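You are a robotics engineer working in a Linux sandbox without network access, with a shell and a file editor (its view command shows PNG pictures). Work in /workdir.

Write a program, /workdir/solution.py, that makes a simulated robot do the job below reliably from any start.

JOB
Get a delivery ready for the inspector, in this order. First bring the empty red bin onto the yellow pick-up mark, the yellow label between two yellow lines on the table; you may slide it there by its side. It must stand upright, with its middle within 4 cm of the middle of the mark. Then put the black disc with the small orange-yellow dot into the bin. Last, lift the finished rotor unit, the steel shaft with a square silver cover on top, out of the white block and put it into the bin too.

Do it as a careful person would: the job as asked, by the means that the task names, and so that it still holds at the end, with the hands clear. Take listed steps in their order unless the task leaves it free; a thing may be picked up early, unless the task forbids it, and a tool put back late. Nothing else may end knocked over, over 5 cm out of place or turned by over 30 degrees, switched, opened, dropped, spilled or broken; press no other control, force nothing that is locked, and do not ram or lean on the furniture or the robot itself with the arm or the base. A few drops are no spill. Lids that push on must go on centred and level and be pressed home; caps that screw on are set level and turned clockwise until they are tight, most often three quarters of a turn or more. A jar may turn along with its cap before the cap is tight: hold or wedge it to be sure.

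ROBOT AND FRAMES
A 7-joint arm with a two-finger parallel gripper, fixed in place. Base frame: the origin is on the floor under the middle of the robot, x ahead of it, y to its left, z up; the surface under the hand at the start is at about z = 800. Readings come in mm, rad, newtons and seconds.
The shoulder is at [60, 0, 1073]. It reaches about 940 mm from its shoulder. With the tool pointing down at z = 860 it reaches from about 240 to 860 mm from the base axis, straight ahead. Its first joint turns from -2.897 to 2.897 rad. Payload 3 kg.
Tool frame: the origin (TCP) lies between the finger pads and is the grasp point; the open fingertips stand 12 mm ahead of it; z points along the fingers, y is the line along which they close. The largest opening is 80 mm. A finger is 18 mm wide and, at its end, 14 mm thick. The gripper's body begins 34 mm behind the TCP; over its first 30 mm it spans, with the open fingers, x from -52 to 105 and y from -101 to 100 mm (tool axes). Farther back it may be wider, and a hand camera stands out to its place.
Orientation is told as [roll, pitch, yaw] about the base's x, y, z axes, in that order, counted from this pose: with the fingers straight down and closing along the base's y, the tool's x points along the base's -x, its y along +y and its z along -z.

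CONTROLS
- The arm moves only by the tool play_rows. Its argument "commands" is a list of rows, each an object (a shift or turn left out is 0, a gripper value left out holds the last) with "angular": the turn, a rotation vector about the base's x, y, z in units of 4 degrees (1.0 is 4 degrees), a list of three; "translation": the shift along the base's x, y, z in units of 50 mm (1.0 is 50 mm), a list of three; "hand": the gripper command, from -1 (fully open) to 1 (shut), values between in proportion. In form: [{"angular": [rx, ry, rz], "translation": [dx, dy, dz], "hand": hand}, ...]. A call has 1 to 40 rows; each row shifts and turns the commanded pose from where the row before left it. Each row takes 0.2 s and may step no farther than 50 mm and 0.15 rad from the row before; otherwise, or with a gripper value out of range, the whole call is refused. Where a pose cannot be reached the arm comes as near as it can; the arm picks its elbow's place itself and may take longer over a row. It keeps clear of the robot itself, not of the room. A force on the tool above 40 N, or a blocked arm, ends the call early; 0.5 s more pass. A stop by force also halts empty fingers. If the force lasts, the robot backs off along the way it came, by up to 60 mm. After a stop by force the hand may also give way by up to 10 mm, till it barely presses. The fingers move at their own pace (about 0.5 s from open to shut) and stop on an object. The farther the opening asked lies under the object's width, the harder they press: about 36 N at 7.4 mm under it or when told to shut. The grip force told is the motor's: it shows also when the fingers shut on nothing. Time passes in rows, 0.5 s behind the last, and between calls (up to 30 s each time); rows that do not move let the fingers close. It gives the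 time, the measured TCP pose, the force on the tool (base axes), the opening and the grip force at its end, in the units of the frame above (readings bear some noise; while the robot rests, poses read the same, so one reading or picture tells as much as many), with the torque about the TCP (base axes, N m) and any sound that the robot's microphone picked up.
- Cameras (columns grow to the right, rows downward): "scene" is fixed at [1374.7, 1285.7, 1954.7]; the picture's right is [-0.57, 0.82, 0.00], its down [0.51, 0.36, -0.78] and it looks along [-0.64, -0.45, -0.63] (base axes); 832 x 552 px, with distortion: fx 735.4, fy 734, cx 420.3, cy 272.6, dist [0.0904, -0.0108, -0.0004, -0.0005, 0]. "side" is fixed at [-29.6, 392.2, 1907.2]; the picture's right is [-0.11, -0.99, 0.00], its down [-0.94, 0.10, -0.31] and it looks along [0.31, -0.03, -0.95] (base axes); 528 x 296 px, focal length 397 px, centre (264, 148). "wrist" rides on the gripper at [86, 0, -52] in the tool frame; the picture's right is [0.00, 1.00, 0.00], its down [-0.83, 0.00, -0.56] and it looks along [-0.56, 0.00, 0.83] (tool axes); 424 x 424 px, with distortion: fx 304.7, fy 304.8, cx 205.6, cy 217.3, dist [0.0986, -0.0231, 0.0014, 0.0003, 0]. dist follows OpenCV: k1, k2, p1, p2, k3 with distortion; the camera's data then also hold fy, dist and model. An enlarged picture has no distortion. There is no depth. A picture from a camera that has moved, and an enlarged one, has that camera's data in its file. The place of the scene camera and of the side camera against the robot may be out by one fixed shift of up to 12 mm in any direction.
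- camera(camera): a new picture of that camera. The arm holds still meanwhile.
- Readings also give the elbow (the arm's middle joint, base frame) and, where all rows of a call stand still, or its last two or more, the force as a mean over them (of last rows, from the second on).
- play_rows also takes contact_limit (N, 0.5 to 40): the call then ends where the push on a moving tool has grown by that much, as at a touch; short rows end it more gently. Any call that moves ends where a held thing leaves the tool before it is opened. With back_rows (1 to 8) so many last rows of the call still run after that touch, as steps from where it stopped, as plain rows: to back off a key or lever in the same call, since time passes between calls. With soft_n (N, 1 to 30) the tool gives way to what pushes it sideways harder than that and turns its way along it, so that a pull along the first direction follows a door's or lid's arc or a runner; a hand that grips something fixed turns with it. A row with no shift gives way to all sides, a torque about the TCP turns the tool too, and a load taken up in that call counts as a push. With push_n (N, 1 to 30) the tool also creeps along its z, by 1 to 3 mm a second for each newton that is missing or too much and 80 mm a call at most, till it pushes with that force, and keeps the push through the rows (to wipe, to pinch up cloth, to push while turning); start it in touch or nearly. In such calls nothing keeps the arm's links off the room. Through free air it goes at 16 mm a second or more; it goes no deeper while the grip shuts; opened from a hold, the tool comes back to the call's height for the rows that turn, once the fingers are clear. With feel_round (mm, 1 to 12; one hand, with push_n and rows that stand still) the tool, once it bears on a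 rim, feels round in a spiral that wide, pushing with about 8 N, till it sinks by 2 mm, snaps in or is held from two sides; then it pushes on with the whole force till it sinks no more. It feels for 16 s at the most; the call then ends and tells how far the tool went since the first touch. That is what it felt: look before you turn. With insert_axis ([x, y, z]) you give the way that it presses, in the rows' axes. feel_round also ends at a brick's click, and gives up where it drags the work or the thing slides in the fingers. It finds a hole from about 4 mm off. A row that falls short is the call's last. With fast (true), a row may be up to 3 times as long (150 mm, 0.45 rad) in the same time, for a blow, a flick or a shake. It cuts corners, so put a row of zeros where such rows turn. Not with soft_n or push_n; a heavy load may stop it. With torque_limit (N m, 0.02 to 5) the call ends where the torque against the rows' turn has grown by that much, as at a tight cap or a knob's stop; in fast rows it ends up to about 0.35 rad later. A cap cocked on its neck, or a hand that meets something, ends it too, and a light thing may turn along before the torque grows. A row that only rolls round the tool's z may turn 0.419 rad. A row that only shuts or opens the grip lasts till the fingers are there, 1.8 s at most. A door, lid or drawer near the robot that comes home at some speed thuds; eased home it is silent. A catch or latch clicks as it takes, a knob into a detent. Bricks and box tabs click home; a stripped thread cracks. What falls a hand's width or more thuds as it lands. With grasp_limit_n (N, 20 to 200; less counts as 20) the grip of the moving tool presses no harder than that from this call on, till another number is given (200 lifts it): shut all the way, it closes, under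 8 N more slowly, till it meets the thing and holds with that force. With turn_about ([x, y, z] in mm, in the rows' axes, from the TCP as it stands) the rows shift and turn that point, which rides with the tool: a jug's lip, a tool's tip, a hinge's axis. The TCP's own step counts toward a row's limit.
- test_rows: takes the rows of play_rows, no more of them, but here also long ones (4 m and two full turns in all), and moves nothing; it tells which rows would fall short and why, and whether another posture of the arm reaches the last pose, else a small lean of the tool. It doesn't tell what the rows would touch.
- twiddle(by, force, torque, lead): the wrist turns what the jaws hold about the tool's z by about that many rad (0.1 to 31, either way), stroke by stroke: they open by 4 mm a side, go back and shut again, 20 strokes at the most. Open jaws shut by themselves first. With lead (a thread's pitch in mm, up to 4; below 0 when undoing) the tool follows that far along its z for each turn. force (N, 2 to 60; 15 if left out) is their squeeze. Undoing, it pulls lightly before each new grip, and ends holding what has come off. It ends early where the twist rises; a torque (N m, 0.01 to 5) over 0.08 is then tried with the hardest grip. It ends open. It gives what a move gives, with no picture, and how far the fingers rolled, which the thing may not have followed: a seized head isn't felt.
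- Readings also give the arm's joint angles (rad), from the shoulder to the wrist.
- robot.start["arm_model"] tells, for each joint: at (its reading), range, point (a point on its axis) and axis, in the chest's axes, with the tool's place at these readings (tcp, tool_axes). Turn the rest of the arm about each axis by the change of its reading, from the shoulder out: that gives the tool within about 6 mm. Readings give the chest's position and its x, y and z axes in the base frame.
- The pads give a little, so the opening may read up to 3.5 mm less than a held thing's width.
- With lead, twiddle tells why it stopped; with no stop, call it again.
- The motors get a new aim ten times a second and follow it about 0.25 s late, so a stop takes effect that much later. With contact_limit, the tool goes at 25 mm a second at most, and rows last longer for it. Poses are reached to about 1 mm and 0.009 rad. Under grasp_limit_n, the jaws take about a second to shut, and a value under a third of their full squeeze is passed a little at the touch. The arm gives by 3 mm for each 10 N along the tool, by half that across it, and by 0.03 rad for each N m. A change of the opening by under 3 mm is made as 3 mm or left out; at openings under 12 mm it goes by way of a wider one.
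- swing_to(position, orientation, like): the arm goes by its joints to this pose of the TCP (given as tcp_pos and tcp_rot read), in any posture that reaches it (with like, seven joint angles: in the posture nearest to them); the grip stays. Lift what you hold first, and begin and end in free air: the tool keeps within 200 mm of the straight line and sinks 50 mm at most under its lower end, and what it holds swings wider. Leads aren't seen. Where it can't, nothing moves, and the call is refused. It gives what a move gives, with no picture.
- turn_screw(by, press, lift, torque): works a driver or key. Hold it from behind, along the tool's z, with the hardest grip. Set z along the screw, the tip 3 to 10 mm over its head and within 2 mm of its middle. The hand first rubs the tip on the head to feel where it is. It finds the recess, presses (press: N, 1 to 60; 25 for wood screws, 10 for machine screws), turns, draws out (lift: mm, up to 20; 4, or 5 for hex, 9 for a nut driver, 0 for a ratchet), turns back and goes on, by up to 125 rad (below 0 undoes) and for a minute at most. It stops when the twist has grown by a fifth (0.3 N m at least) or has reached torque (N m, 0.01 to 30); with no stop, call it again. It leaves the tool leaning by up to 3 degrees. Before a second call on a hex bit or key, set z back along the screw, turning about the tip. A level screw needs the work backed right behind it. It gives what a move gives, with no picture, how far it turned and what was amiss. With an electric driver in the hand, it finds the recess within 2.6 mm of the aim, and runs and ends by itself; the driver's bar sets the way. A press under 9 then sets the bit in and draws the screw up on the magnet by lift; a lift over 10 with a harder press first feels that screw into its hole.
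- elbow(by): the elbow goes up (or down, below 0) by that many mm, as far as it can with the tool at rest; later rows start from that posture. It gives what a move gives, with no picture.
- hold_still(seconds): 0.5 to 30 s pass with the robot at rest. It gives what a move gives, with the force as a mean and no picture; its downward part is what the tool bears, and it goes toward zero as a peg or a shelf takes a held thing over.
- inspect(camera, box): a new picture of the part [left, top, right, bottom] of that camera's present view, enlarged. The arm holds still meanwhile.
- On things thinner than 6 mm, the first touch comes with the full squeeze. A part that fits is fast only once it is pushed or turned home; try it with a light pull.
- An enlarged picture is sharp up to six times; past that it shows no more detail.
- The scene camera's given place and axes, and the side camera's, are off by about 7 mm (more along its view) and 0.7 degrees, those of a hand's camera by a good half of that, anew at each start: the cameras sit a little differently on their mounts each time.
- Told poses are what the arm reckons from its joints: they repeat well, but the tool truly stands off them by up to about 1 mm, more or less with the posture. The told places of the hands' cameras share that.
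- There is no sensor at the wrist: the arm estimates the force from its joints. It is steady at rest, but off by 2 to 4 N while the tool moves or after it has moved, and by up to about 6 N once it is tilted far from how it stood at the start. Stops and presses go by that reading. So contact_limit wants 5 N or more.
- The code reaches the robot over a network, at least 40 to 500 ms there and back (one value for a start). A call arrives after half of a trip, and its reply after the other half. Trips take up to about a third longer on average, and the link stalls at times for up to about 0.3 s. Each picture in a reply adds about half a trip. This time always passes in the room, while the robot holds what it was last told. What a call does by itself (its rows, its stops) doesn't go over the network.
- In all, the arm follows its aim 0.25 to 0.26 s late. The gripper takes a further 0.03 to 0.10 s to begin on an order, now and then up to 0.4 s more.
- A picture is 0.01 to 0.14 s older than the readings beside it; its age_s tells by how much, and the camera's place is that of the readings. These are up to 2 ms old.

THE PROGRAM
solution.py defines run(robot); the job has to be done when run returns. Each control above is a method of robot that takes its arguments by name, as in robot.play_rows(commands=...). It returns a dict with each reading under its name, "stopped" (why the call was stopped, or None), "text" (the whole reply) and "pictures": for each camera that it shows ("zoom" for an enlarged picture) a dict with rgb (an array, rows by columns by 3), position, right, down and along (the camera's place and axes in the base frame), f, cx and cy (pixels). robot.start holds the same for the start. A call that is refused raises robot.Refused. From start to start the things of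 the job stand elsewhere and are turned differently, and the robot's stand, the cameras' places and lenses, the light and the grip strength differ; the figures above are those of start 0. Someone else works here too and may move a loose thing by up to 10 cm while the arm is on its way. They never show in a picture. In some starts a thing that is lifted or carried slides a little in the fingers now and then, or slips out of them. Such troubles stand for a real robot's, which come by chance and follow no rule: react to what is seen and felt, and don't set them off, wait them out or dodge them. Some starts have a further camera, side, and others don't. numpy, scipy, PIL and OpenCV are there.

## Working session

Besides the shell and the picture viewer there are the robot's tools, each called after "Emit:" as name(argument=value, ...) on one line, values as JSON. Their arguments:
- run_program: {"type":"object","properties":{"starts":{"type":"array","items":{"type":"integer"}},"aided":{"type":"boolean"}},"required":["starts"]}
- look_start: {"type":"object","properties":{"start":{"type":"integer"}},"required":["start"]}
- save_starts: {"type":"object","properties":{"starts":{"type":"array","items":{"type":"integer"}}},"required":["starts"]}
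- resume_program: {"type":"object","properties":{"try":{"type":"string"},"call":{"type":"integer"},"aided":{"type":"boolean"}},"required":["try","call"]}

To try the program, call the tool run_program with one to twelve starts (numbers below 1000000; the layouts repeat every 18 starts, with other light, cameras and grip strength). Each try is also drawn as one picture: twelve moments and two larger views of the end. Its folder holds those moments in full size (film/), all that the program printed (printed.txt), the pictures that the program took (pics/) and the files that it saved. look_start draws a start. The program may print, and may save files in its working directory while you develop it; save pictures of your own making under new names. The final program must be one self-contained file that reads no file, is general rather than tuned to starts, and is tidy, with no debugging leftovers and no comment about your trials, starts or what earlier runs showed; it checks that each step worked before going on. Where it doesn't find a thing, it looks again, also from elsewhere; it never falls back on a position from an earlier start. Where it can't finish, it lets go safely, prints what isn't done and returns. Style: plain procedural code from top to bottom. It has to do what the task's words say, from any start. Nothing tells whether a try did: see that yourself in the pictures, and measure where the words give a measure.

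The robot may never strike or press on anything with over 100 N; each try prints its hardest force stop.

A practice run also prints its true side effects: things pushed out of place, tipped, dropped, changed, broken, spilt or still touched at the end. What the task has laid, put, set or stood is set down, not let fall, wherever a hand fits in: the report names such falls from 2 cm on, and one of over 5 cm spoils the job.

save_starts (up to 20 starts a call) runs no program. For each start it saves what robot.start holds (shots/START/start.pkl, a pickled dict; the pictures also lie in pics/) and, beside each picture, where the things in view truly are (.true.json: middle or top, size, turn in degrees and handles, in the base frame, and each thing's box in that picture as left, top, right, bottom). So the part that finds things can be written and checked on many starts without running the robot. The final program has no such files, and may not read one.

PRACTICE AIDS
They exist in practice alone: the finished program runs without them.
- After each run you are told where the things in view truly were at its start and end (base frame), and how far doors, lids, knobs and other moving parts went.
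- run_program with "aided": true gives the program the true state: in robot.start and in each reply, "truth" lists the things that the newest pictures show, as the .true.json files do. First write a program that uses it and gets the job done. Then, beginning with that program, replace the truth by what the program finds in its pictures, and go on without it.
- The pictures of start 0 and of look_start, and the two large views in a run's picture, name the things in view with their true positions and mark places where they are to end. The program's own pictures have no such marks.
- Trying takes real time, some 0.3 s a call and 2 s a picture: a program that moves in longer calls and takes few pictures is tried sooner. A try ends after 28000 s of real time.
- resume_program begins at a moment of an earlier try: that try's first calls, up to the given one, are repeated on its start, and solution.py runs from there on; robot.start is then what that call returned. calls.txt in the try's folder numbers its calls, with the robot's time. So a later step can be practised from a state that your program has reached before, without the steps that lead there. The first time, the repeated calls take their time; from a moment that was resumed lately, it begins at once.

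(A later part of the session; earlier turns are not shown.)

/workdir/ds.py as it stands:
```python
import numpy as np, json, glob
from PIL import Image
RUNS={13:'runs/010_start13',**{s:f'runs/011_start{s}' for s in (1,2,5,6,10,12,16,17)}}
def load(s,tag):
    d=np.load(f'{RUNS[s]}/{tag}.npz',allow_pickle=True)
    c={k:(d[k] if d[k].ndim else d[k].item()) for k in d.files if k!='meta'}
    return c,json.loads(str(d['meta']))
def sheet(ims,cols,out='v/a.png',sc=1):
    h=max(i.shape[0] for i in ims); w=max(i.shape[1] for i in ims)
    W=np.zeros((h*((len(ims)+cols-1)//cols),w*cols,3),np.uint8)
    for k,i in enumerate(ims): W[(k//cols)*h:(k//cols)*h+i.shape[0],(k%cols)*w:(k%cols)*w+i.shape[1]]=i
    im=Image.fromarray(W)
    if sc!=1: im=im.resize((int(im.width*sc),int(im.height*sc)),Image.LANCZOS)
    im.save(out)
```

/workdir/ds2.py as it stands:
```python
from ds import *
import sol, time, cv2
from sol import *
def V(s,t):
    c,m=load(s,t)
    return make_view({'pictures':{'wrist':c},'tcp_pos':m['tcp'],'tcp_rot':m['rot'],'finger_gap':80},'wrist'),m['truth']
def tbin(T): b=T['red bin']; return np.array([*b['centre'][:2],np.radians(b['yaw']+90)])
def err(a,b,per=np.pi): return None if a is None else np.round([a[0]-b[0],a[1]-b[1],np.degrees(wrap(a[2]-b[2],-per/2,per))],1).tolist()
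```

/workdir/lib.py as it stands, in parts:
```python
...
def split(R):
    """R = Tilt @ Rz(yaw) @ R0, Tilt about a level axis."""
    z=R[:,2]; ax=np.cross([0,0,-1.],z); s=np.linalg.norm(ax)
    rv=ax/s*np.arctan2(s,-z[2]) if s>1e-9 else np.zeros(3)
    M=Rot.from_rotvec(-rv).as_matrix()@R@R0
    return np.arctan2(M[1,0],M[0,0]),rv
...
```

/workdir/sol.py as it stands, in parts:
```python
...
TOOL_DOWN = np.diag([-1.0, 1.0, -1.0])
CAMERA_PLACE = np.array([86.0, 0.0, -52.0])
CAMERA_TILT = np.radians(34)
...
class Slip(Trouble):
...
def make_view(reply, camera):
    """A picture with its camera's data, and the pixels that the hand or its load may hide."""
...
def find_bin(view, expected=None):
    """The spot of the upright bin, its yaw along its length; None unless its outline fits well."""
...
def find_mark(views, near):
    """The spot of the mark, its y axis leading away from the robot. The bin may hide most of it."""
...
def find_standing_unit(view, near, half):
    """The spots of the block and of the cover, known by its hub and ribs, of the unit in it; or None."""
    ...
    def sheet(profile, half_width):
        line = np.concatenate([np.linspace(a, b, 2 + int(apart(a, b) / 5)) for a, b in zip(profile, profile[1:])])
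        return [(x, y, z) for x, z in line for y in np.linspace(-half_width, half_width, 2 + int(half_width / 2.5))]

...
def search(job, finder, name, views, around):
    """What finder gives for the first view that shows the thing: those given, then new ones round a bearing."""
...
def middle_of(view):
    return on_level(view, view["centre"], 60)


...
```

Emit:
run_program(starts=[42,43,44,45,46,47,48,49,50,51,52,53])

```text
start 42: the program ran to its end; ended at 170 s after 67 calls; force stops 0; side effects: none; picture: runs/031_start42/film.png
truly, at the start (base frame, mm): red bin middle [469.0, 557.0, 850.0], turned -145.0 degrees; yellow pick-up mark top [581.0, 638.0, 800.0], turned -45.0 degrees; test disc middle [56.0, 590.0, 806.0], turned -107.0 degrees; pressed rotor unit middle [217.0, 599.0, 886.0], turned -45.0 degrees; back cover of the pressed unit middle [217.0, 599.0, 949.0], turned to 0.0 degrees (shut 0.0, open 360.0); white unit stand middle [217.0, 599.0, 834.0], turned -45.0 degrees
truly, at the end (base frame, mm): red bin middle [563.0, 619.0, 850.0], turned -44.0 degrees; yellow pick-up mark top [581.0, 638.0, 800.0], turned -45.0 degrees; test disc middle [544.0, 647.0, 810.0], turned -167.0 degrees; pressed rotor unit middle [567.0, 601.0, 831.0], turned -150.0 degrees; arbor press ram middle [679.0, 396.0, 1123.0], slid to 0.0 (shut 0.0, open 39.0); arbor press lever middle [715.0, 369.0, 1228.0], turned to -0.0 degrees (shut 0.0, open 90.0); back cover of the pressed unit middle [611.0, 644.0, 846.0], turned to 6.3 degrees (shut 0.0, open 360.0); white unit stand middle [217.0, 599.0, 834.0], turned -45.0 degrees
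truly, parts that move: back cover of the pressed unit turns from 0 (shut) to 360 (open) degrees: 0 at the start, 0 to 6.3 on the way, 6.3 at the end; arbor press ram slides from 0 (shut) to 39 (open) mm: 0 at the start, 0 to 0 on the way, 0 at the end; arbor press lever turns from 0 (shut) to 90 (open) degrees: -0 at the start, -0 to -0 on the way, -0 at the end; red emergency stop slides from 0 (shut) to 8 (open) mm: 0 at the start, 0 to 0 on the way, 0 at the end; press power switch turns from 0 (shut) to 90 (open) degrees: 90 at the start, 90 to 90 on the way, 90 at the end; counter reset button slides from 0 (shut) to 4 (open) mm: -0 at the start, -0 to -0 on the way, -0 at the end; press button slides from 0 (shut) to 4 (open) mm: -0 at the start, -0 to -0 on the way, -0 at the end; back button slides from 0 (shut) to 4 (open) mm: -0 at the start, -0 to -0 on the way, -0 at the end
Done: the bin is on the mark, with the disc and the unit in it.

start 43: the program ran to its end; ended at 236 s after 91 calls; force stops 0; side effects: none; picture: runs/031_start43/film.png
truly, at the start (base frame, mm): red bin middle [281.0, 450.0, 850.0], turned -28.0 degrees; yellow pick-up mark top [581.0, 638.0, 800.0], turned -45.0 degrees; test disc middle [218.0, 633.0, 806.0], turned -7.0 degrees; pressed rotor unit middle [117.0, 699.0, 886.0], turned -45.0 degrees; back cover of the pressed unit middle [117.0, 699.0, 949.0], turned to 0.0 degrees (shut 0.0, open 360.0); white unit stand middle [117.0, 699.0, 834.0], turned -45.0 degrees; red emergency stop middle [191.0, 820.0, 858.0], slid to 0.0 (shut 0.0, open 8.0); bench scale middle [433.0, 288.0, 809.0], turned -45.0 degrees
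truly, at the end (base frame, mm): red bin middle [564.0, 618.0, 850.0], turned -46.0 degrees; yellow pick-up mark top [581.0, 638.0, 800.0], turned -45.0 degrees; test disc middle [544.0, 641.0, 810.0], turned -42.0 degrees; pressed rotor unit middle [570.0, 598.0, 831.0], turned -136.0 degrees; arbor press ram middle [679.0, 396.0, 1123.0], slid to 0.0 (shut 0.0, open 39.0); arbor press lever middle [715.0, 368.0, 1228.0], turned to -0.0 degrees (shut 0.0, open 90.0); back cover of the pressed unit middle [615.0, 640.0, 846.0], turned to 2.8 degrees (shut 0.0, open 360.0); bench scale middle [438.0, 285.0, 809.0], turned -48.0 degrees
truly, parts that move: back cover of the pressed unit turns from 0 (shut) to 360 (open) degrees: 0 at the start, -0.4 to 2.8 on the way, 2.8 at the end; red emergency stop slides from 0 (shut) to 8 (open) mm: 0 at the start, 0 to 0 on the way, 0 at the end; arbor press ram slides from 0 (shut) to 39 (open) mm: 0 at the start, 0 to 0 on the way, 0 at the end; bench scale tare button slides from 0 (shut) to 2 (open) mm: -0 at the start, -0 to -0 on the way, -0 at the end; arbor press lever turns from 0 (shut) to 90 (open) degrees: -0 at the start, -0 to -0 on the way, -0 at the end; press power switch turns from 0 (shut) to 90 (open) degrees: 90 at the start, 90 to 90 on the way, 90 at the end; counter reset button slides from 0 (shut) to 4 (open) mm: -0 at the start, -0 to -0 on the way, -0 at the end; press button slides from 0 (shut) to 4 (open) mm: -0 at the start, -0 to -0 on the way, -0 at the end
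Trouble: the fingers missed the disc.
Trouble: the disc slipped out of the fingers.
Done: the bin is on the mark, with the disc and the unit in it.

start 44: the program ran to its end; ended at 152 s after 67 calls; force stops 0; side effects: none; picture: runs/031_start44/film.png
truly, at the start (base frame, mm): red bin middle [295.0, 479.0, 850.0], turned 123.0 degrees; yellow pick-up mark top [510.0, 567.0, 800.0], turned -45.0 degrees; test disc middle [26.0, 494.0, 806.0], turned -125.0 degrees; pressed rotor unit middle [65.0, 610.0, 886.0], turned -45.0 degrees; arbor press ram middle [608.0, 326.0, 1123.0], slid to 0.0 (shut 0.0, open 39.0); arbor press lever middle [644.0, 298.0, 1228.0], turned to -0.0 degrees (shut 0.0, open 90.0); bench scale middle [382.0, 198.0, 809.0], turned -45.0 degrees; bench scale tare button middle [360.0, 98.0, 819.0], slid to -0.0 (shut 0.0, open 2.0)
truly, at the end (base frame, mm): red bin middle [511.0, 566.0, 850.0], turned 134.0 degrees; yellow pick-up mark top [510.0, 567.0, 800.0], turned -45.0 degrees; test disc middle [492.0, 588.0, 810.0], turned 145.0 degrees; pressed rotor unit middle [516.0, 545.0, 831.0], turned -147.0 degrees; arbor press ram middle [608.0, 326.0, 1123.0], slid to 0.0 (shut 0.0, open 39.0); arbor press lever middle [644.0, 298.0, 1228.0], turned to -0.0 degrees (shut 0.0, open 90.0); back cover of the pressed unit middle [559.0, 588.0, 846.0], turned to 5.6 degrees (shut 0.0, open 360.0)
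truly, parts that move: arbor press ram slides from 0 (shut) to 39 (open) mm: 0 at the start, 0 to 0 on the way, 0 at the end; arbor press lever turns from 0 (shut) to 90 (open) degrees: -0 at the start, -0 to -0 on the way, -0 at the end; bench scale tare button slides from 0 (shut) to 2 (open) mm: -0 at the start, -0 to -0 on the way, -0 at the end; back cover of the pressed unit turns from 0 (shut) to 360 (open) degrees: 0 at the start, 0 to 5.6 on the way, 5.6 at the end; red emergency stop slides from 0 (shut) to 8 (open) mm: 0 at the start, 0 to 0 on the way, 0 at the end; press power switch turns from 0 (shut) to 90 (open) degrees: 90 at the start, 90 to 90 on the way, 90 at the end; counter reset button slides from 0 (shut) to 4 (open) mm: -0 at the start, -0 to -0 on the way, -0 at the end; press button slides from 0 (shut) to 4 (open) mm: -0 at the start, -0 to -0 on the way, -0 at the end
Done: the bin is on the mark, with the disc and the unit in it.

start 45: the program ran to its end; ended at 179 s after 67 calls; force stops 0; side effects: none; picture: runs/031_start45/film.png
truly, at the start (base frame, mm): red bin middle [371.0, 412.0, 850.0], turned -136.0 degrees; yellow pick-up mark top [616.0, 603.0, 800.0], turned -45.0 degrees; test disc middle [240.0, 332.0, 806.0], turned 146.0 degrees; pressed rotor unit middle [201.0, 576.0, 886.0], turned -45.0 degrees; back cover of the pressed unit middle [201.0, 576.0, 949.0], turned to 0.0 degrees (shut 0.0, open 360.0); white unit stand middle [201.0, 576.0, 834.0], turned -45.0 degrees; red emergency stop middle [226.0, 785.0, 858.0], slid to 0.0 (shut 0.0, open 8.0); press power switch middle [159.0, 796.0, 844.0], turned to 90.0 degrees (shut 0.0, open 90.0); counter reset button middle [121.0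, 829.0, 839.0], slid to -0.0 (shut 0.0, open 4.0); press button middle [86.0, 864.0, 839.0], slid to -0.0 (shut 0.0, open 4.0)
truly, at the end (base frame, mm): red bin middle [599.0, 583.0, 850.0], turned 135.0 degrees; yellow pick-up mark top [616.0, 603.0, 800.0], turned -45.0 degrees; test disc middle [578.0, 604.0, 810.0], turned 100.0 degrees; pressed rotor unit middle [605.0, 561.0, 831.0], turned -132.0 degrees; arbor press ram middle [714.0, 361.0, 1123.0], slid to 0.0 (shut 0.0, open 39.0); arbor press lever middle [750.0, 333.0, 1228.0], turned to -0.0 degrees (shut 0.0, open 90.0); back cover of the pressed unit middle [649.0, 604.0, 846.0], turned to 2.2 degrees (shut 0.0, open 360.0)
truly, parts that move: back cover of the pressed unit turns from 0 (shut) to 360 (open) degrees: 0 at the start, 0 to 2.2 on the way, 2.2 at the end; red emergency stop slides from 0 (shut) to 8 (open) mm: 0 at the start, 0 to 0 on the way, 0 at the end; press power switch turns from 0 (shut) to 90 (open) degrees: 90 at the start, 90 to 90 on the way, 90 at the end; counter reset button slides from 0 (shut) to 4 (open) mm: -0 at the start, -0 to -0 on the way, -0 at the end; press button slides from 0 (shut) to 4 (open) mm: -0 at the start, -0 to -0 on the way, -0 at the end; arbor press ram slides from 0 (shut) to 39 (open) mm: 0 at the start, 0 to 0 on the way, 0 at the end; arbor press lever turns from 0 (shut) to 90 (open) degrees: -0 at the start, -0 to -0 on the way, -0 at the end; back button slides from 0 (shut) to 4 (open) mm: -0 at the start, -0 to -0 on the way, -0 at the end
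Done: the bin is on the mark, with the disc and the unit in it.

start 46: the program ran to its end; ended at 176 s after 82 calls; force stops 0; side effects: none; picture: runs/031_start46/film.png
truly, at the start (base frame, mm): red bin middle [271.0, 471.0, 850.0], turned -28.0 degrees; yellow pick-up mark top [581.0, 638.0, 800.0], turned -45.0 degrees; test disc middle [205.0, 631.0, 806.0], turned -60.0 degrees; pressed rotor unit middle [116.0, 699.0, 886.0], turned -45.0 degrees; arbor press ram middle [679.0, 396.0, 1123.0], slid to 0.0 (shut 0.0, open 39.0); bench scale tare button middle [411.0, 188.0, 819.0], slid to -0.0 (shut 0.0, open 2.0); arbor press lever middle [715.0, 369.0, 1228.0], turned to -0.0 degrees (shut 0.0, open 90.0); bench scale middle [433.0, 288.0, 809.0], turned -45.0 degrees; gauge probe middle [703.0, 5.0, 955.0], slid to -0.0 (shut 0.0, open 60.0); gauge measure button middle [610.0, 19.0, 842.0], slid to -0.0 (shut 0.0, open 4.0)
truly, at the end (base frame, mm): red bin middle [558.0, 619.0, 850.0], turned -44.0 degrees; yellow pick-up mark top [581.0, 638.0, 800.0], turned -45.0 degrees; test disc middle [540.0, 647.0, 810.0], turned 164.0 degrees; pressed rotor unit middle [561.0, 601.0, 831.0], turned -116.0 degrees; arbor press ram middle [679.0, 396.0, 1123.0], slid to 0.0 (shut 0.0, open 39.0); arbor press lever middle [715.0, 369.0, 1228.0], turned to -0.0 degrees (shut 0.0, open 90.0); back cover of the pressed unit middle [604.0, 645.0, 846.0], turned to -1.2 degrees (shut 0.0, open 360.0); bench scale middle [433.0, 288.0, 809.0], turned -45.0 degrees
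truly, parts that move: arbor press ram slides from 0 (shut) to 39 (open) mm: 0 at the start, 0 to 0 on the way, 0 at the end; bench scale tare button slides from 0 (shut) to 2 (open) mm: -0 at the start, -0 to -0 on the way, -0 at the end; arbor press lever turns from 0 (shut) to 90 (open) degrees: -0 at the start, -0 to -0 on the way, -0 at the end; gauge probe slides from 0 (shut) to 60 (open) mm: -0 at the start, -0 to -0 on the way, -0 at the end; gauge measure button slides from 0 (shut) to 4 (open) mm: -0 at the start, -0 to -0 on the way, -0 at the end; back cover of the pressed unit turns from 0 (shut) to 360 (open) degrees: 0 at the start, -1.3 to 0 on the way, -1.2 at the end; red emergency stop slides from 0 (shut) to 8 (open) mm: 0 at the start, 0 to 0 on the way, 0 at the end; press power switch turns from 0 (shut) to 90 (open) degrees: 90 at the start, 90 to 90 on the way, 90 at the end
Trouble: the disc slipped out of the fingers.
Trouble: the unit slipped out of the fingers.
Not done: the unit fell into the bin instead of being set down.

start 47: the program ran to its end; ended at 186 s after 86 calls; force stops 0; side effects: none; picture: runs/031_start47/film.png
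truly, at the start (base frame, mm): red bin middle [310.0, 766.0, 850.0], turned -123.0 degrees; yellow pick-up mark top [546.0, 673.0, 800.0], turned -45.0 degrees; test disc middle [150.0, 459.0, 806.0], turned -71.0 degrees; pressed rotor unit middle [51.0, 765.0, 886.0], turned -45.0 degrees; arbor press ram middle [643.0, 432.0, 1123.0], slid to 0.0 (shut 0.0, open 39.0); bench scale middle [368.0, 354.0, 809.0], turned -45.0 degrees; bench scale tare button middle [346.0, 254.0, 819.0], slid to -0.0 (shut 0.0, open 2.0); arbor press lever middle [680.0, 404.0, 1228.0], turned to -0.0 degrees (shut 0.0, open 90.0)
truly, at the end (base frame, mm): red bin middle [526.0, 655.0, 850.0], turned 135.0 degrees; yellow pick-up mark top [546.0, 673.0, 800.0], turned -45.0 degrees; test disc middle [511.0, 680.0, 810.0], turned -131.0 degrees; pressed rotor unit middle [532.0, 633.0, 831.0], turned -178.0 degrees; arbor press ram middle [643.0, 432.0, 1123.0], slid to 0.0 (shut 0.0, open 39.0); arbor press lever middle [680.0, 404.0, 1228.0], turned to -0.0 degrees (shut 0.0, open 90.0); back cover of the pressed unit middle [576.0, 675.0, 846.0], turned to 14.1 degrees (shut 0.0, open 360.0); bench scale middle [368.0, 354.0, 809.0], turned -45.0 degrees
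truly, parts that move: arbor press ram slides from 0 (shut) to 39 (open) mm: 0 at the start, 0 to 0 on the way, 0 at the end; bench scale tare button slides from 0 (shut) to 2 (open) mm: -0 at the start, -0 to -0 on the way, -0 at the end; arbor press lever turns from 0 (shut) to 90 (open) degrees: -0 at the start, -0 to -0 on the way, -0 at the end; back cover of the pressed unit turns from 0 (shut) to 360 (open) degrees: 0 at the start, 0 to 14.1 on the way, 14.1 at the end; red emergency stop slides from 0 (shut) to 8 (open) mm: 0 at the start, 0 to 0 on the way, 0 at the end; press power switch turns from 0 (shut) to 90 (open) degrees: 90 at the start, 90 to 90 on the way, 90 at the end; counter reset button slides from 0 (shut) to 4 (open) mm: -0 at the start, -0 to -0 on the way, -0 at the end; press button slides from 0 (shut) to 4 (open) mm: -0 at the start, -0 to -0 on the way, -0 at the end
Done: the bin is on the mark, with the disc and the unit in it.

start 48: the program ran to its end; ended at 173 s after 68 calls; force stops 0; side effects: none; picture: runs/031_start48/film.png
truly, at the start (base frame, mm): red bin middle [467.0, 559.0, 850.0], turned 51.0 degrees; yellow pick-up mark top [581.0, 567.0, 800.0], turned -45.0 degrees; test disc middle [-13.0, 518.0, 806.0], turned -49.0 degrees; pressed rotor unit middle [128.0, 617.0, 886.0], turned -45.0 degrees; arbor press ram middle [679.0, 325.0, 1123.0], slid to 0.0 (shut 0.0, open 39.0); arbor press lever middle [715.0, 298.0, 1228.0], turned to -0.0 degrees (shut 0.0, open 90.0); bench scale middle [445.0, 206.0, 809.0], turned -45.0 degrees; bench scale tare button middle [423.0, 106.0, 819.0], slid to -0.0 (shut 0.0, open 2.0)
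truly, at the end (base frame, mm): red bin middle [581.0, 564.0, 850.0], turned 136.0 degrees; yellow pick-up mark top [581.0, 567.0, 800.0], turned -45.0 degrees; test disc middle [561.0, 585.0, 810.0], turned -124.0 degrees; pressed rotor unit middle [586.0, 541.0, 831.0], turned -137.0 degrees; arbor press ram middle [679.0, 325.0, 1123.0], slid to 0.0 (shut 0.0, open 39.0); arbor press lever middle [715.0, 298.0, 1228.0], turned to -0.0 degrees (shut 0.0, open 90.0); back cover of the pressed unit middle [629.0, 585.0, 846.0], turned to 3.5 degrees (shut 0.0, open 360.0)
truly, parts that move: arbor press ram slides from 0 (shut) to 39 (open) mm: 0 at the start, 0 to 0 on the way, 0 at the end; arbor press lever turns from 0 (shut) to 90 (open) degrees: -0 at the start, -0 to -0 on the way, -0 at the end; bench scale tare button slides from 0 (shut) to 2 (open) mm: -0 at the start, -0 to -0 on the way, -0 at the end; back cover of the pressed unit turns from 0 (shut) to 360 (open) degrees: 0 at the start, 0 to 4.6 on the way, 3.5 at the end; red emergency stop slides from 0 (shut) to 8 (open) mm: 0 at the start, 0 to 0 on the way, 0 at the end; press power switch turns from 0 (shut) to 90 (open) degrees: 90 at the start, 90 to 90 on the way, 90 at the end; counter reset button slides from 0 (shut) to 4 (open) mm: -0 at the start, -0 to -0 on the way, -0 at the end; press button slides from 0 (shut) to 4 (open) mm: -0 at the start, -0 to -0 on the way, -0 at the end
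Done: the bin is on the mark, with the disc and the unit in it.

start 49: the program ran to its end; ended at 216 s after 96 calls; force stops 0; side effects: none; picture: runs/031_start49/film.png
truly, at the start (base frame, mm): red bin middle [794.0, 172.0, 850.0], turned 2.0 degrees; yellow pick-up mark top [812.0, 40.0, 800.0], turned -90.0 degrees; test disc middle [379.0, 540.0, 806.0], turned -109.0 degrees; pressed rotor unit middle [527.0, 442.0, 886.0], turned -90.0 degrees; back cover of the pressed unit middle [527.0, 442.0, 949.0], turned to 0.0 degrees (shut 0.0, open 360.0); bench scale middle [460.0, -73.0, 809.0], turned -90.0 degrees
truly, at the end (base frame, mm): red bin middle [812.0, 40.0, 850.0], turned 90.0 degrees; yellow pick-up mark top [812.0, 40.0, 800.0], turned -90.0 degrees; test disc middle [814.0, 66.0, 810.0], turned 169.0 degrees; pressed rotor unit middle [802.0, 22.0, 831.0], turned -171.0 degrees; arbor press ram middle [710.0, -200.0, 1123.0], slid to 0.0 (shut 0.0, open 39.0); arbor press lever middle [716.0, -245.0, 1228.0], turned to -0.0 degrees (shut 0.0, open 90.0); back cover of the pressed unit middle [863.0, 22.0, 846.0], turned to 0.8 degrees (shut 0.0, open 360.0); bench scale middle [460.0, -73.0, 809.0], turned -90.0 degrees
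truly, parts that move: back cover of the pressed unit turns from 0 (shut) to 360 (open) degrees: 0 at the start, 0 to 2.2 on the way, 0.8 at the end; arbor press ram slides from 0 (shut) to 39 (open) mm: 0 at the start, 0 to 0 on the way, 0 at the end; arbor press lever turns from 0 (shut) to 90 (open) degrees: -0 at the start, -0 to -0 on the way, -0 at the end; red emergency stop slides from 0 (shut) to 8 (open) mm: 0 at the start, 0 to 0 on the way, 0 at the end; press power switch turns from 0 (shut) to 90 (open) degrees: 90 at the start, 90 to 90 on the way, 90 at the end; counter reset button slides from 0 (shut) to 4 (open) mm: -0 at the start, -0 to -0 on the way, -0 at the end; press button slides from 0 (shut) to 4 (open) mm: -0 at the start, -0 to -0 on the way, -0 at the end; back button slides from 0 (shut) to 4 (open) mm: -0 at the start, -0 to -0 on the way, -0 at the end
Trouble: the disc slipped out of the fingers.
Trouble: the disc slipped out of the fingers.
Done: the bin is on the mark, with the disc and the unit in it.

start 50: the program ran to its end; ended at 173 s after 80 calls; force stops 0; side effects: none; picture: runs/031_start50/film.png
truly, at the start (base frame, mm): red bin middle [610.0, 87.0, 850.0], turned -30.0 degrees; yellow pick-up mark top [762.0, 90.0, 800.0], turned -90.0 degrees; test disc middle [339.0, 408.0, 806.0], turned -41.0 degrees; pressed rotor unit middle [477.0, 331.0, 886.0], turned -90.0 degrees; arbor press ram middle [660.0, -150.0, 1123.0], slid to 0.0 (shut 0.0, open 39.0); arbor press lever middle [666.0, -195.0, 1228.0], turned to -0.0 degrees (shut 0.0, open 90.0); bench scale middle [410.0, -184.0, 809.0], turned -90.0 degrees; bench scale tare button middle [324.0, -239.0, 819.0], slid to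 -0.0 (shut 0.0, open 2.0); back cover of the pressed unit middle [477.0, 331.0, 949.0], turned to 0.0 degrees (shut 0.0, open 360.0)
truly, at the end (base frame, mm): red bin middle [761.0, 81.0, 850.0], turned 90.0 degrees; yellow pick-up mark top [762.0, 90.0, 800.0], turned -90.0 degrees; test disc middle [763.0, 110.0, 810.0], turned -115.0 degrees; pressed rotor unit middle [752.0, 62.0, 831.0], turned 152.0 degrees; arbor press ram middle [660.0, -150.0, 1123.0], slid to 0.0 (shut 0.0, open 39.0); arbor press lever middle [666.0, -195.0, 1228.0], turned to -0.0 degrees (shut 0.0, open 90.0); back cover of the pressed unit middle [813.0, 61.0, 846.0], turned to 9.7 degrees (shut 0.0, open 360.0)
truly, parts that move: arbor press ram slides from 0 (shut) to 39 (open) mm: 0 at the start, 0 to 0 on the way, 0 at the end; arbor press lever turns from 0 (shut) to 90 (open) degrees: -0 at the start, -0 to -0 on the way, -0 at the end; bench scale tare button slides from 0 (shut) to 2 (open) mm: -0 at the start, -0 to -0 on the way, -0 at the end; back cover of the pressed unit turns from 0 (shut) to 360 (open) degrees: 0 at the start, 0 to 9.7 on the way, 9.7 at the end; red emergency stop slides from 0 (shut) to 8 (open) mm: 0 at the start, 0 to 0 on the way, 0 at the end; press power switch turns from 0 (shut) to 90 (open) degrees: 90 at the start, 90 to 90 on the way, 90 at the end; counter reset button slides from 0 (shut) to 4 (open) mm: -0 at the start, -0 to -0 on the way, -0 at the end; press button slides from 0 (shut) to 4 (open) mm: -0 at the start, -0 to -0 on the way, -0 at the end
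Trouble: the fingers met something above the bin's wall.
Done: the bin is on the mark, with the disc and the unit in it.

start 51: the program ran to its end; ended at 189 s after 82 calls; force stops 0; side effects: none; picture: runs/031_start51/film.png
truly, at the start (base frame, mm): red bin middle [355.0, 321.0, 850.0], turned -57.0 degrees; yellow pick-up mark top [510.0, 638.0, 800.0], turned -45.0 degrees; test disc middle [49.0, 440.0, 806.0], turned 36.0 degrees; pressed rotor unit middle [170.0, 575.0, 886.0], turned -45.0 degrees; back cover of the pressed unit middle [170.0, 575.0, 949.0], turned to 0.0 degrees (shut 0.0, open 360.0); white unit stand middle [170.0, 575.0, 834.0], turned -45.0 degrees
truly, at the end (base frame, mm): red bin middle [510.0, 637.0, 850.0], turned -45.0 degrees; yellow pick-up mark top [510.0, 638.0, 800.0], turned -45.0 degrees; test disc middle [492.0, 661.0, 810.0], turned -42.0 degrees; pressed rotor unit middle [512.0, 620.0, 831.0], turned -123.0 degrees; arbor press ram middle [608.0, 396.0, 1123.0], slid to 0.0 (shut 0.0, open 39.0); arbor press lever middle [644.0, 369.0, 1228.0], turned to -0.0 degrees (shut 0.0, open 90.0); back cover of the pressed unit middle [557.0, 662.0, 846.0], turned to 0.0 degrees (shut 0.0, open 360.0); white unit stand middle [170.0, 575.0, 834.0], turned -45.0 degrees
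truly, parts that move: back cover of the pressed unit turns from 0 (shut) to 360 (open) degrees: 0 at the start, -1.9 to 0.1 on the way, 0 at the end; arbor press ram slides from 0 (shut) to 39 (open) mm: 0 at the start, 0 to 0 on the way, 0 at the end; arbor press lever turns from 0 (shut) to 90 (open) degrees: -0 at the start, -0 to -0 on the way, -0 at the end; bench scale tare button slides from 0 (shut) to 2 (open) mm: -0 at the start, -0 to -0 on the way, -0 at the end; red emergency stop slides from 0 (shut) to 8 (open) mm: 0 at the start, 0 to 0 on the way, 0 at the end; press power switch turns from 0 (shut) to 90 (open) degrees: 90 at the start, 90 to 90 on the way, 90 at the end; counter reset button slides from 0 (shut) to 4 (open) mm: -0 at the start, -0 to -0 on the way, -0 at the end; press button slides from 0 (shut) to 4 (open) mm: -0 at the start, -0 to -0 on the way, -0 at the end
Trouble: the fingers missed the disc.
Done: the bin is on the mark, with the disc and the unit in it.

start 52: the program ran to its end; ended at 309 s after 122 calls; force stops 1, the hardest at 40 N; side effects: test disc was dropped, not set down; test disc was let fall 10 cm into its place; picture: runs/031_start52/film.png
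truly, at the start (base frame, mm): red bin middle [496.0, 614.0, 850.0], turned 125.0 degrees; yellow pick-up mark top [581.0, 638.0, 800.0], turned -45.0 degrees; test disc middle [166.0, 530.0, 806.0], turned -63.0 degrees; pressed rotor unit middle [138.0, 678.0, 886.0], turned -45.0 degrees; back cover of the pressed unit middle [138.0, 678.0, 949.0], turned to 0.0 degrees (shut 0.0, open 360.0); arbor press ram middle [679.0, 396.0, 1123.0], slid to 0.0 (shut 0.0, open 39.0)
truly, at the end (base frame, mm): red bin middle [561.0, 620.0, 850.0], turned 134.0 degrees; yellow pick-up mark top [581.0, 638.0, 800.0], turned -45.0 degrees; test disc middle [541.0, 635.0, 810.0], turned 145.0 degrees; pressed rotor unit middle [569.0, 598.0, 831.0], turned -174.0 degrees; arbor press ram middle [679.0, 396.0, 1123.0], slid to 0.0 (shut 0.0, open 39.0); arbor press lever middle [715.0, 368.0, 1228.0], turned to -0.0 degrees (shut 0.0, open 90.0); back cover of the pressed unit middle [612.0, 641.0, 846.0], turned to 13.0 degrees (shut 0.0, open 360.0); bench scale middle [455.0, 267.0, 809.0], turned -45.0 degrees
truly, parts that move: back cover of the pressed unit turns from 0 (shut) to 360 (open) degrees: 0 at the start, 0 to 13 on the way, 13 at the end; arbor press ram slides from 0 (shut) to 39 (open) mm: 0 at the start, 0 to 0 on the way, 0 at the end; arbor press lever turns from 0 (shut) to 90 (open) degrees: -0 at the start, -0 to -0 on the way, -0 at the end; red emergency stop slides from 0 (shut) to 8 (open) mm: 0 at the start, 0 to 0 on the way, 0 at the end; bench scale tare button slides from 0 (shut) to 2 (open) mm: -0 at the start, -0 to -0 on the way, -0 at the end; press power switch turns from 0 (shut) to 90 (open) degrees: 90 at the start, 90 to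 90 on the way, 90 at the end; counter reset button slides from 0 (shut) to 4 (open) mm: -0 at the start, -0 to -0 on the way, -0 at the end; press button slides from 0 (shut) to 4 (open) mm: -0 at the start, -0 to -0 on the way, -0 at the end
Trouble: the disc slipped out of the fingers.
Trouble: the disc slipped out of the fingers.
Trouble: the disc slipped out of the fingers.
Trouble: the unit slipped out of the fingers.
Not done: the disc fell into the bin instead of being set down.

start 53: the program ran to its end; ended at 172 s after 80 calls; force stops 1, the hardest at 40 N; side effects: none; picture: runs/031_start53/film.png
truly, at the start (base frame, mm): red bin middle [465.0, 515.0, 850.0], turned 138.0 degrees; yellow pick-up mark top [511.0, 638.0, 800.0], turned -45.0 degrees; test disc middle [233.0, 585.0, 806.0], turned 26.0 degrees; pressed rotor unit middle [154.0, 670.0, 886.0], turned -45.0 degrees; arbor press ram middle [608.0, 396.0, 1123.0], slid to 0.0 (shut 0.0, open 39.0); arbor press lever middle [644.0, 368.0, 1228.0], turned to -0.0 degrees (shut 0.0, open 90.0); back cover of the pressed unit middle [154.0, 670.0, 949.0], turned to 0.0 degrees (shut 0.0, open 360.0); bench scale middle [471.0, 259.0, 809.0], turned -45.0 degrees; white unit stand middle [154.0, 670.0, 834.0], turned -45.0 degrees; bench scale tare button middle [449.0, 159.0, 819.0], slid to -0.0 (shut 0.0, open 2.0)
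truly, at the end (base frame, mm): red bin middle [512.0, 640.0, 850.0], turned 135.0 degrees; test disc middle [493.0, 664.0, 810.0], turned -153.0 degrees; pressed rotor unit middle [515.0, 621.0, 831.0], turned -143.0 degrees; arbor press ram middle [608.0, 396.0, 1123.0], slid to 0.0 (shut 0.0, open 39.0); arbor press lever middle [644.0, 368.0, 1228.0], turned to -0.0 degrees (shut 0.0, open 90.0); back cover of the pressed unit middle [560.0, 663.0, 846.0], turned to 4.6 degrees (shut 0.0, open 360.0)
truly, parts that move: arbor press ram slides from 0 (shut) to 39 (open) mm: 0 at the start, 0 to 0 on the way, 0 at the end; arbor press lever turns from 0 (shut) to 90 (open) degrees: -0 at the start, -0 to -0 on the way, -0 at the end; back cover of the pressed unit turns from 0 (shut) to 360 (open) degrees: 0 at the start, -0.1 to 4.6 on the way, 4.6 at the end; bench scale tare button slides from 0 (shut) to 2 (open) mm: -0 at the start, -0 to -0 on the way, -0 at the end; gauge measure button slides from 0 (shut) to 4 (open) mm: -0 at the start, -0 to -0 on the way, -0 at the end; red emergency stop slides from 0 (shut) to 8 (open) mm: 0 at the start, 0 to 0 on the way, 0 at the end; press power switch turns from 0 (shut) to 90 (open) degrees: 90 at the start, 90 to 90 on the way, 90 at the end; counter reset button slides from 0 (shut) to 4 (open) mm: -0 at the start, -0 to -0 on the way, -0 at the end
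Trouble: the fingers missed the disc.
Done: the bin is on the mark, with the disc and the unit in it.
```

```bash
cd /workdir; ls runs/031_start52 runs/031_start52/film; head -c 1200 runs/031_start52/calls.txt; for s in 43 46 52 53; do echo == $s; grep -n -i -E "stopp|left the|heard|leant" runs/031_start$s/calls.txt | cut -c1-220 | head -20; done
```

```text
runs/031_start52:
calls.txt
film
film.png
pics
printed.txt
solution.py

runs/031_start52/film:
00_0s.png
01_26s.png
02_51s.png
03_71s.png
04_93s.png
05_112s.png
06_125s.png
07_149s.png
08_180s.png
09_218s.png
10_267s.png
11_309s.png
1 2.5 s play_rows
2 2.7 s camera
3 7.2 s play_rows
4 7.5 s camera
5 11.9 s play_rows
6 12.2 s camera
7 18.9 s play_rows
8 19.1 s camera
9 26.2 s play_rows
10 26.4 s camera
11 27.7 s play_rows
12 28.0 s camera
13 34.7 s play_rows
14 34.9 s camera
15 42.0 s play_rows
16 42.2 s camera
17 46.7 s play_rows
18 46.9 s camera
19 51.5 s play_rows
20 51.7 s camera
21 58.4 s play_rows
22 58.7 s camera
23 65.8 s play_rows
24 66.0 s camera
25 70.6 s play_rows
26 70.8 s camera
27 81.5 s play_rows
28 81.7 s camera
29 86.1 s play_rows
30 86.3 s camera
31 87.9 s play_rows
32 90.9 s play_rows
33 92.0 s play_rows
34 93.4 s play_rows
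35 95.0 s play_rows
36 96.9 s play_rows
37 99.5 s play_rows
38 101.2 s play_rows
39 102.6 s play_rows
40 105.8 s play_rows
41 106.0 s camera
42 111.5 s play_rows
43 111.8 s camera
44 118.1 s play_rows
45 119.7 s play_rows
46 122.8 s play_rows
47 124.8 s play_rows
48 130.6 s play_rows
49 132.0 s play_rows
50 135.5 s play_rows
51 135.8 s camera
52 140.6 s play_rows
53 140.8 s camera
54 148.9 s play_rows
55 150.4 s play_rows
56 153.6 s play_rows
57 155.3 s play_rows
58 158.9 s play_rows
59 161.1 s play_rows
60 162.4 s play_rows
61 165.6 s play_rows
62 165.8 s camera
63 170.8== 43
== 46
== 52
== 53
```

```bash
cd /workdir && ls runs/031_start52/pics | head -8; python -c "
import json,glob
f=sorted(glob.glob('runs/031_start52/pics/*.json'))[5]; print(open(f).read()[:900])"; awk '{printf "%s:%s%s ", $1,$2,($4=="camera"?"C":"")}' runs/031_start53/calls.txt; echo; awk '{printf "%s:%s%s ", $1,$2,($4=="camera"?"C":"")}' runs/031_start52/calls.txt
```

```text
000_scene.json
000_scene.png
000_side.json
000_side.png
000_wrist.json
000_wrist.png
002_wrist.json
002_wrist.png
{"position": [379.7, 438.7, 1229.0], "right": [-0.8087, 0.5883, -0.005], "down": [0.4922, 0.6813, 0.5419], "along": [0.3221, 0.4357, -0.8404], "f": 304.7, "cx": 205.6, "cy": 217.3, "fy": 304.8, "dist": [0.0986, -0.0231, 0.0014, 0.0003, 0], "model": "radial", "age_s": 0.092}
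1:2.2 2:2.3C 3:3.7 4:3.8C 5:10.2 6:10.3C 7:18.8 8:20.0 9:20.1C 10:24.4 11:24.4C 12:25.8 13:28.4 14:29.3 15:30.5 16:32.9 17:34.6 18:37.0 19:38.6 20:39.8 21:42.6 22:42.6C 23:47.8 24:47.9C 25:52.3 26:53.7 27:56.8 28:57.6 29:58.4 30:61.0 31:62.3 32:65.3 33:65.4C 34:70.1 35:70.2C 36:74.4 37:75.8 38:78.5 39:80.0 40:83.8 41:92.4 42:94.1 43:97.0 44:98.4 45:100.0 46:102.3 47:103.5 48:106.9 49:108.3 50:108.4C 51:112.8 52:112.8C 53:117.1 54:117.2C 55:119.5 56:119.6C 57:121.3 58:124.4 59:125.6 60:128.2 61:129.9 62:132.1 63:134.2 64:139.0 65:143.5 66:146.1 67:149.2 68:150.6 69:152.1 70:153.3 71:157.1 72:157.2C 73:161.3 74:161.4C 75:163.1 76:163.1C 77:164.8 78:164.8C 79:172.2 80:172.3C 
1:2.5 2:2.7C 3:7.2 4:7.5C 5:11.9 6:12.2C 7:18.9 8:19.1C 9:26.2 10:26.4C 11:27.7 12:28.0C 13:34.7 14:34.9C 15:42.0 16:42.2C 17:46.7 18:46.9C 19:51.5 20:51.7C 21:58.4 22:58.7C 23:65.8 24:66.0C 25:70.6 26:70.8C 27:81.5 28:81.7C 29:86.1 30:86.3C 31:87.9 32:90.9 33:92.0 34:93.4 35:95.0 36:96.9 37:99.5 38:101.2 39:102.6 40:105.8 41:106.0C 42:111.5 43:111.8C 44:118.1 45:119.7 46:122.8 47:124.8 48:130.6 49:132.0 50:135.5 51:135.8C 52:140.6 53:140.8C 54:148.9 55:150.4 56:153.6 57:155.3 58:158.9 59:161.1 60:162.4 61:165.6 62:165.8C 63:170.8 64:171.1C 65:172.7 66:172.9C 67:180.3 68:181.8 69:185.0 70:186.7 71:193.0 72:194.2 73:195.5 74:199.1 75:199.4C 76:203.9 77:204.2C 78:208.8 79:209.0C 80:212.1 81:212.3C 82:214.2 83:217.6 84:218.9 85:221.7 86:223.3 87:225.7 88:228.3 89:231.1 90:231.4C 91:236.6 92:236.9C 93:238.9 94:239.1C 95:241.0 96:241.3C 97:250.5 98:252.1 99:255.0 100:256.3 101:257.4 102:260.6 103:262.7 104:267.4 105:269.9 106:273.2 107:275.7 108:277.3 109:280.5 110:283.7 111:285.4 112:286.9 113:290.9 114:291.2C 115:295.6 116:295.8C 117:297.7 118:298.0C 119:299.9 120:300.2C 121:308.0 122:308.3C 
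```

View /workdir/runs/031_start52/film.png

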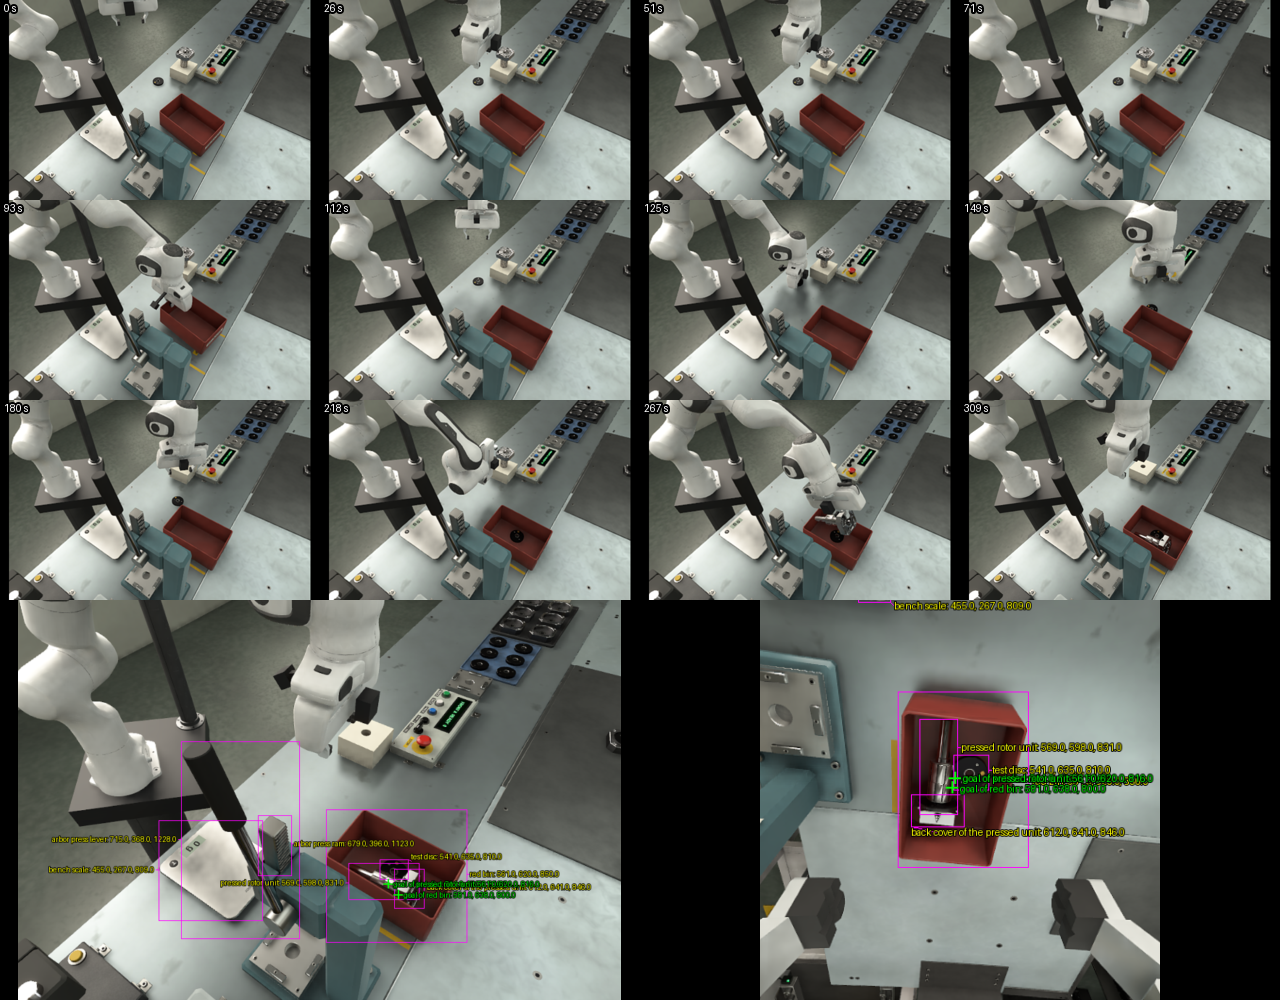

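```bash
cd /workdir && cat > pv.py <<'E'
# views from the pics folder of any run
from ds2 import *
import glob
CAM=np.array([[0,1,0],[-np.cos(CAMERA_TILT),0,-np.sin(CAMERA_TILT)],[-np.sin(CAMERA_TILT),0,np.cos(CAMERA_TILT)]]).T
def pv(run,n,gap=80):
    f=glob.glob(f'runs/{run}')[0]+f'/pics/{n:03d}_wrist'; j=json.load(open(f+'.json')); j['rgb']=cv2.imread(f+'.png')[...,::-1]
    A=np.array([j['right'],j['down'],j['along']]).T@CAM.T; A=Rotation.from_matrix(A).as_matrix()
    return make_view(dict(pictures={'wrist':j},tcp_pos=np.array(j['position'])-A@CAMERA_PLACE,tcp_rot=Rotation.from_matrix(A@TOOL_DOWN).as_euler('xyz'),finger_gap=gap),'wrist')
def nums(run): return [int(f.split('/')[-1][:3]) for f in sorted(glob.glob(f'runs/{run}/pics/*wrist.png'))]
E
python - <<'E'
from pv import *
r='031_start52'; N=nums(r); print(N)
V=[pv(r,n) for n in N[1:16]]
for n,v in zip(N[1:],V): print(n, find_bin(v), find_standing_unit(v,middle_of(v),380))
print(find_mark(V[:3],np.array([496,614,0])))
sheet([v['rgb'].astype(np.uint8) for v in V[:10]],5,sc=0.8)
E
python - <<'E'
import glob,re,ast
import numpy as np
for f in sorted(glob.glob('/workdir/runs/02[0-9]*/log.txt')+glob.glob('/workdir/runs/03*/log.txt')):
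    L=open(f).read().splitlines(); out=[]; held=False; cur=None
    for l in L:
        if l[0]!=' ':
            cur=l; p=np.array(ast.literal_eval(re.search(r'p(\[.*?\])',l).group(1))); g=float(re.search(r' g([\d.]+)/',l).group(1))
            if 'disc>grasp' in l and g>50: held=True; out.append(f'|{p[2]-806}')
            elif held and g<40: held=False; out.append('X')
            elif 'release' in l: held=False
        elif 'TRUE test disc' in l and held:
            q=np.array(ast.literal_eval(re.search(r'\[.*?\]',l).group())); d=str(round(p[2]-q[2]))
            if out[-1].strip('|')!=d: out.append(d)
    if out: print(f.split('/')[-2][:3]+f.split('/')[-2][9:],' '.join(out),end=' ;; ')
E
```

```text
[0, 2, 5, 7, 10, 13, 15, 18, 21, 23, 26, 29, 32, 34, 38, 40, 55, 58, 69, 72, 83, 86, 88, 99, 102, 104, 106, 117, 119, 121, 123, 144, 146, 148, 151, 153]
2 None None
5 [503.0386367  609.55083357   0.61541075] None
7 None None
10 [4.97017060e+02 6.15664815e+02 6.06871446e-01] None
13 [497.15984049 610.29112706   0.61045168] None
15 None None
18 [5.00705001e+02 6.14532713e+02 6.06244266e-01] None
21 None None
23 [503.00260055 608.92884976   0.61407965] None
26 None None
29 [5.00665276e+02 6.14441053e+02 6.06965744e-01] None
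32 None None
34 [503.45465257 608.9550817    0.61183031] None
38 [491.90135677 550.7409791   -0.95914775] (array([141.62750407, 673.89705407,   0.78      ]), array([144.92298834, 674.19253834,   0.72      ]))
40 None None
[580.         631.5         -0.79739816]
0211 |7 8 7 X ;; 02111 |9 X |9 X |8 9 X |9 10 11 ;; 02113 |8 9 8 9 X ;; 0213 |8 7 8 9 8 7 ;; 0214 |7 8 X |7 X |7 X |8 9 8 9 8 X ;; 02413 |13 9 ;; 02513 |14 10 11 10 ;; 02613 |11 7 8 |7 8 7 ;; 02713 |13 9 8 9 ;; 02818 |8 7 8 7 ;; 02819 |7 X |7 8 9 8 9 ;; 02820 |7 X ;; 02821 |6 7 8 6 7 ;; 02822 |7 6 7 ;; 02823 |10 11 10 11 10 9 ;; 02925 |8 X |8 X |8 9 X |9 8 9 8 |9 11 9 10 9 |10 X |8 X ;; 02926 |9 X |8 9 8 9 ;; 02928 |9 X |8 ;; 02932 |7 ;; 02935 |9 X |8 X |7 8 ;; 02938 |8 9 8 ;; 03024 |7 8 7 8 7 ;; 03025 |8 X |8 9 ;; 03027 |7 10 9 ;; 03029 |7 ;; 03030 |8 9 8 ;; 03031 |8 7 8 7 8 ;; 03033 |7 X |8 12 11 ;; 03034 |6 7 ;; 03036 |7 8 7 ;; 03037 |7 6 7 ;; 03039 |6 7 6 7 ;; 03041 |9 X |8 12 11 12 11 ;; 
```

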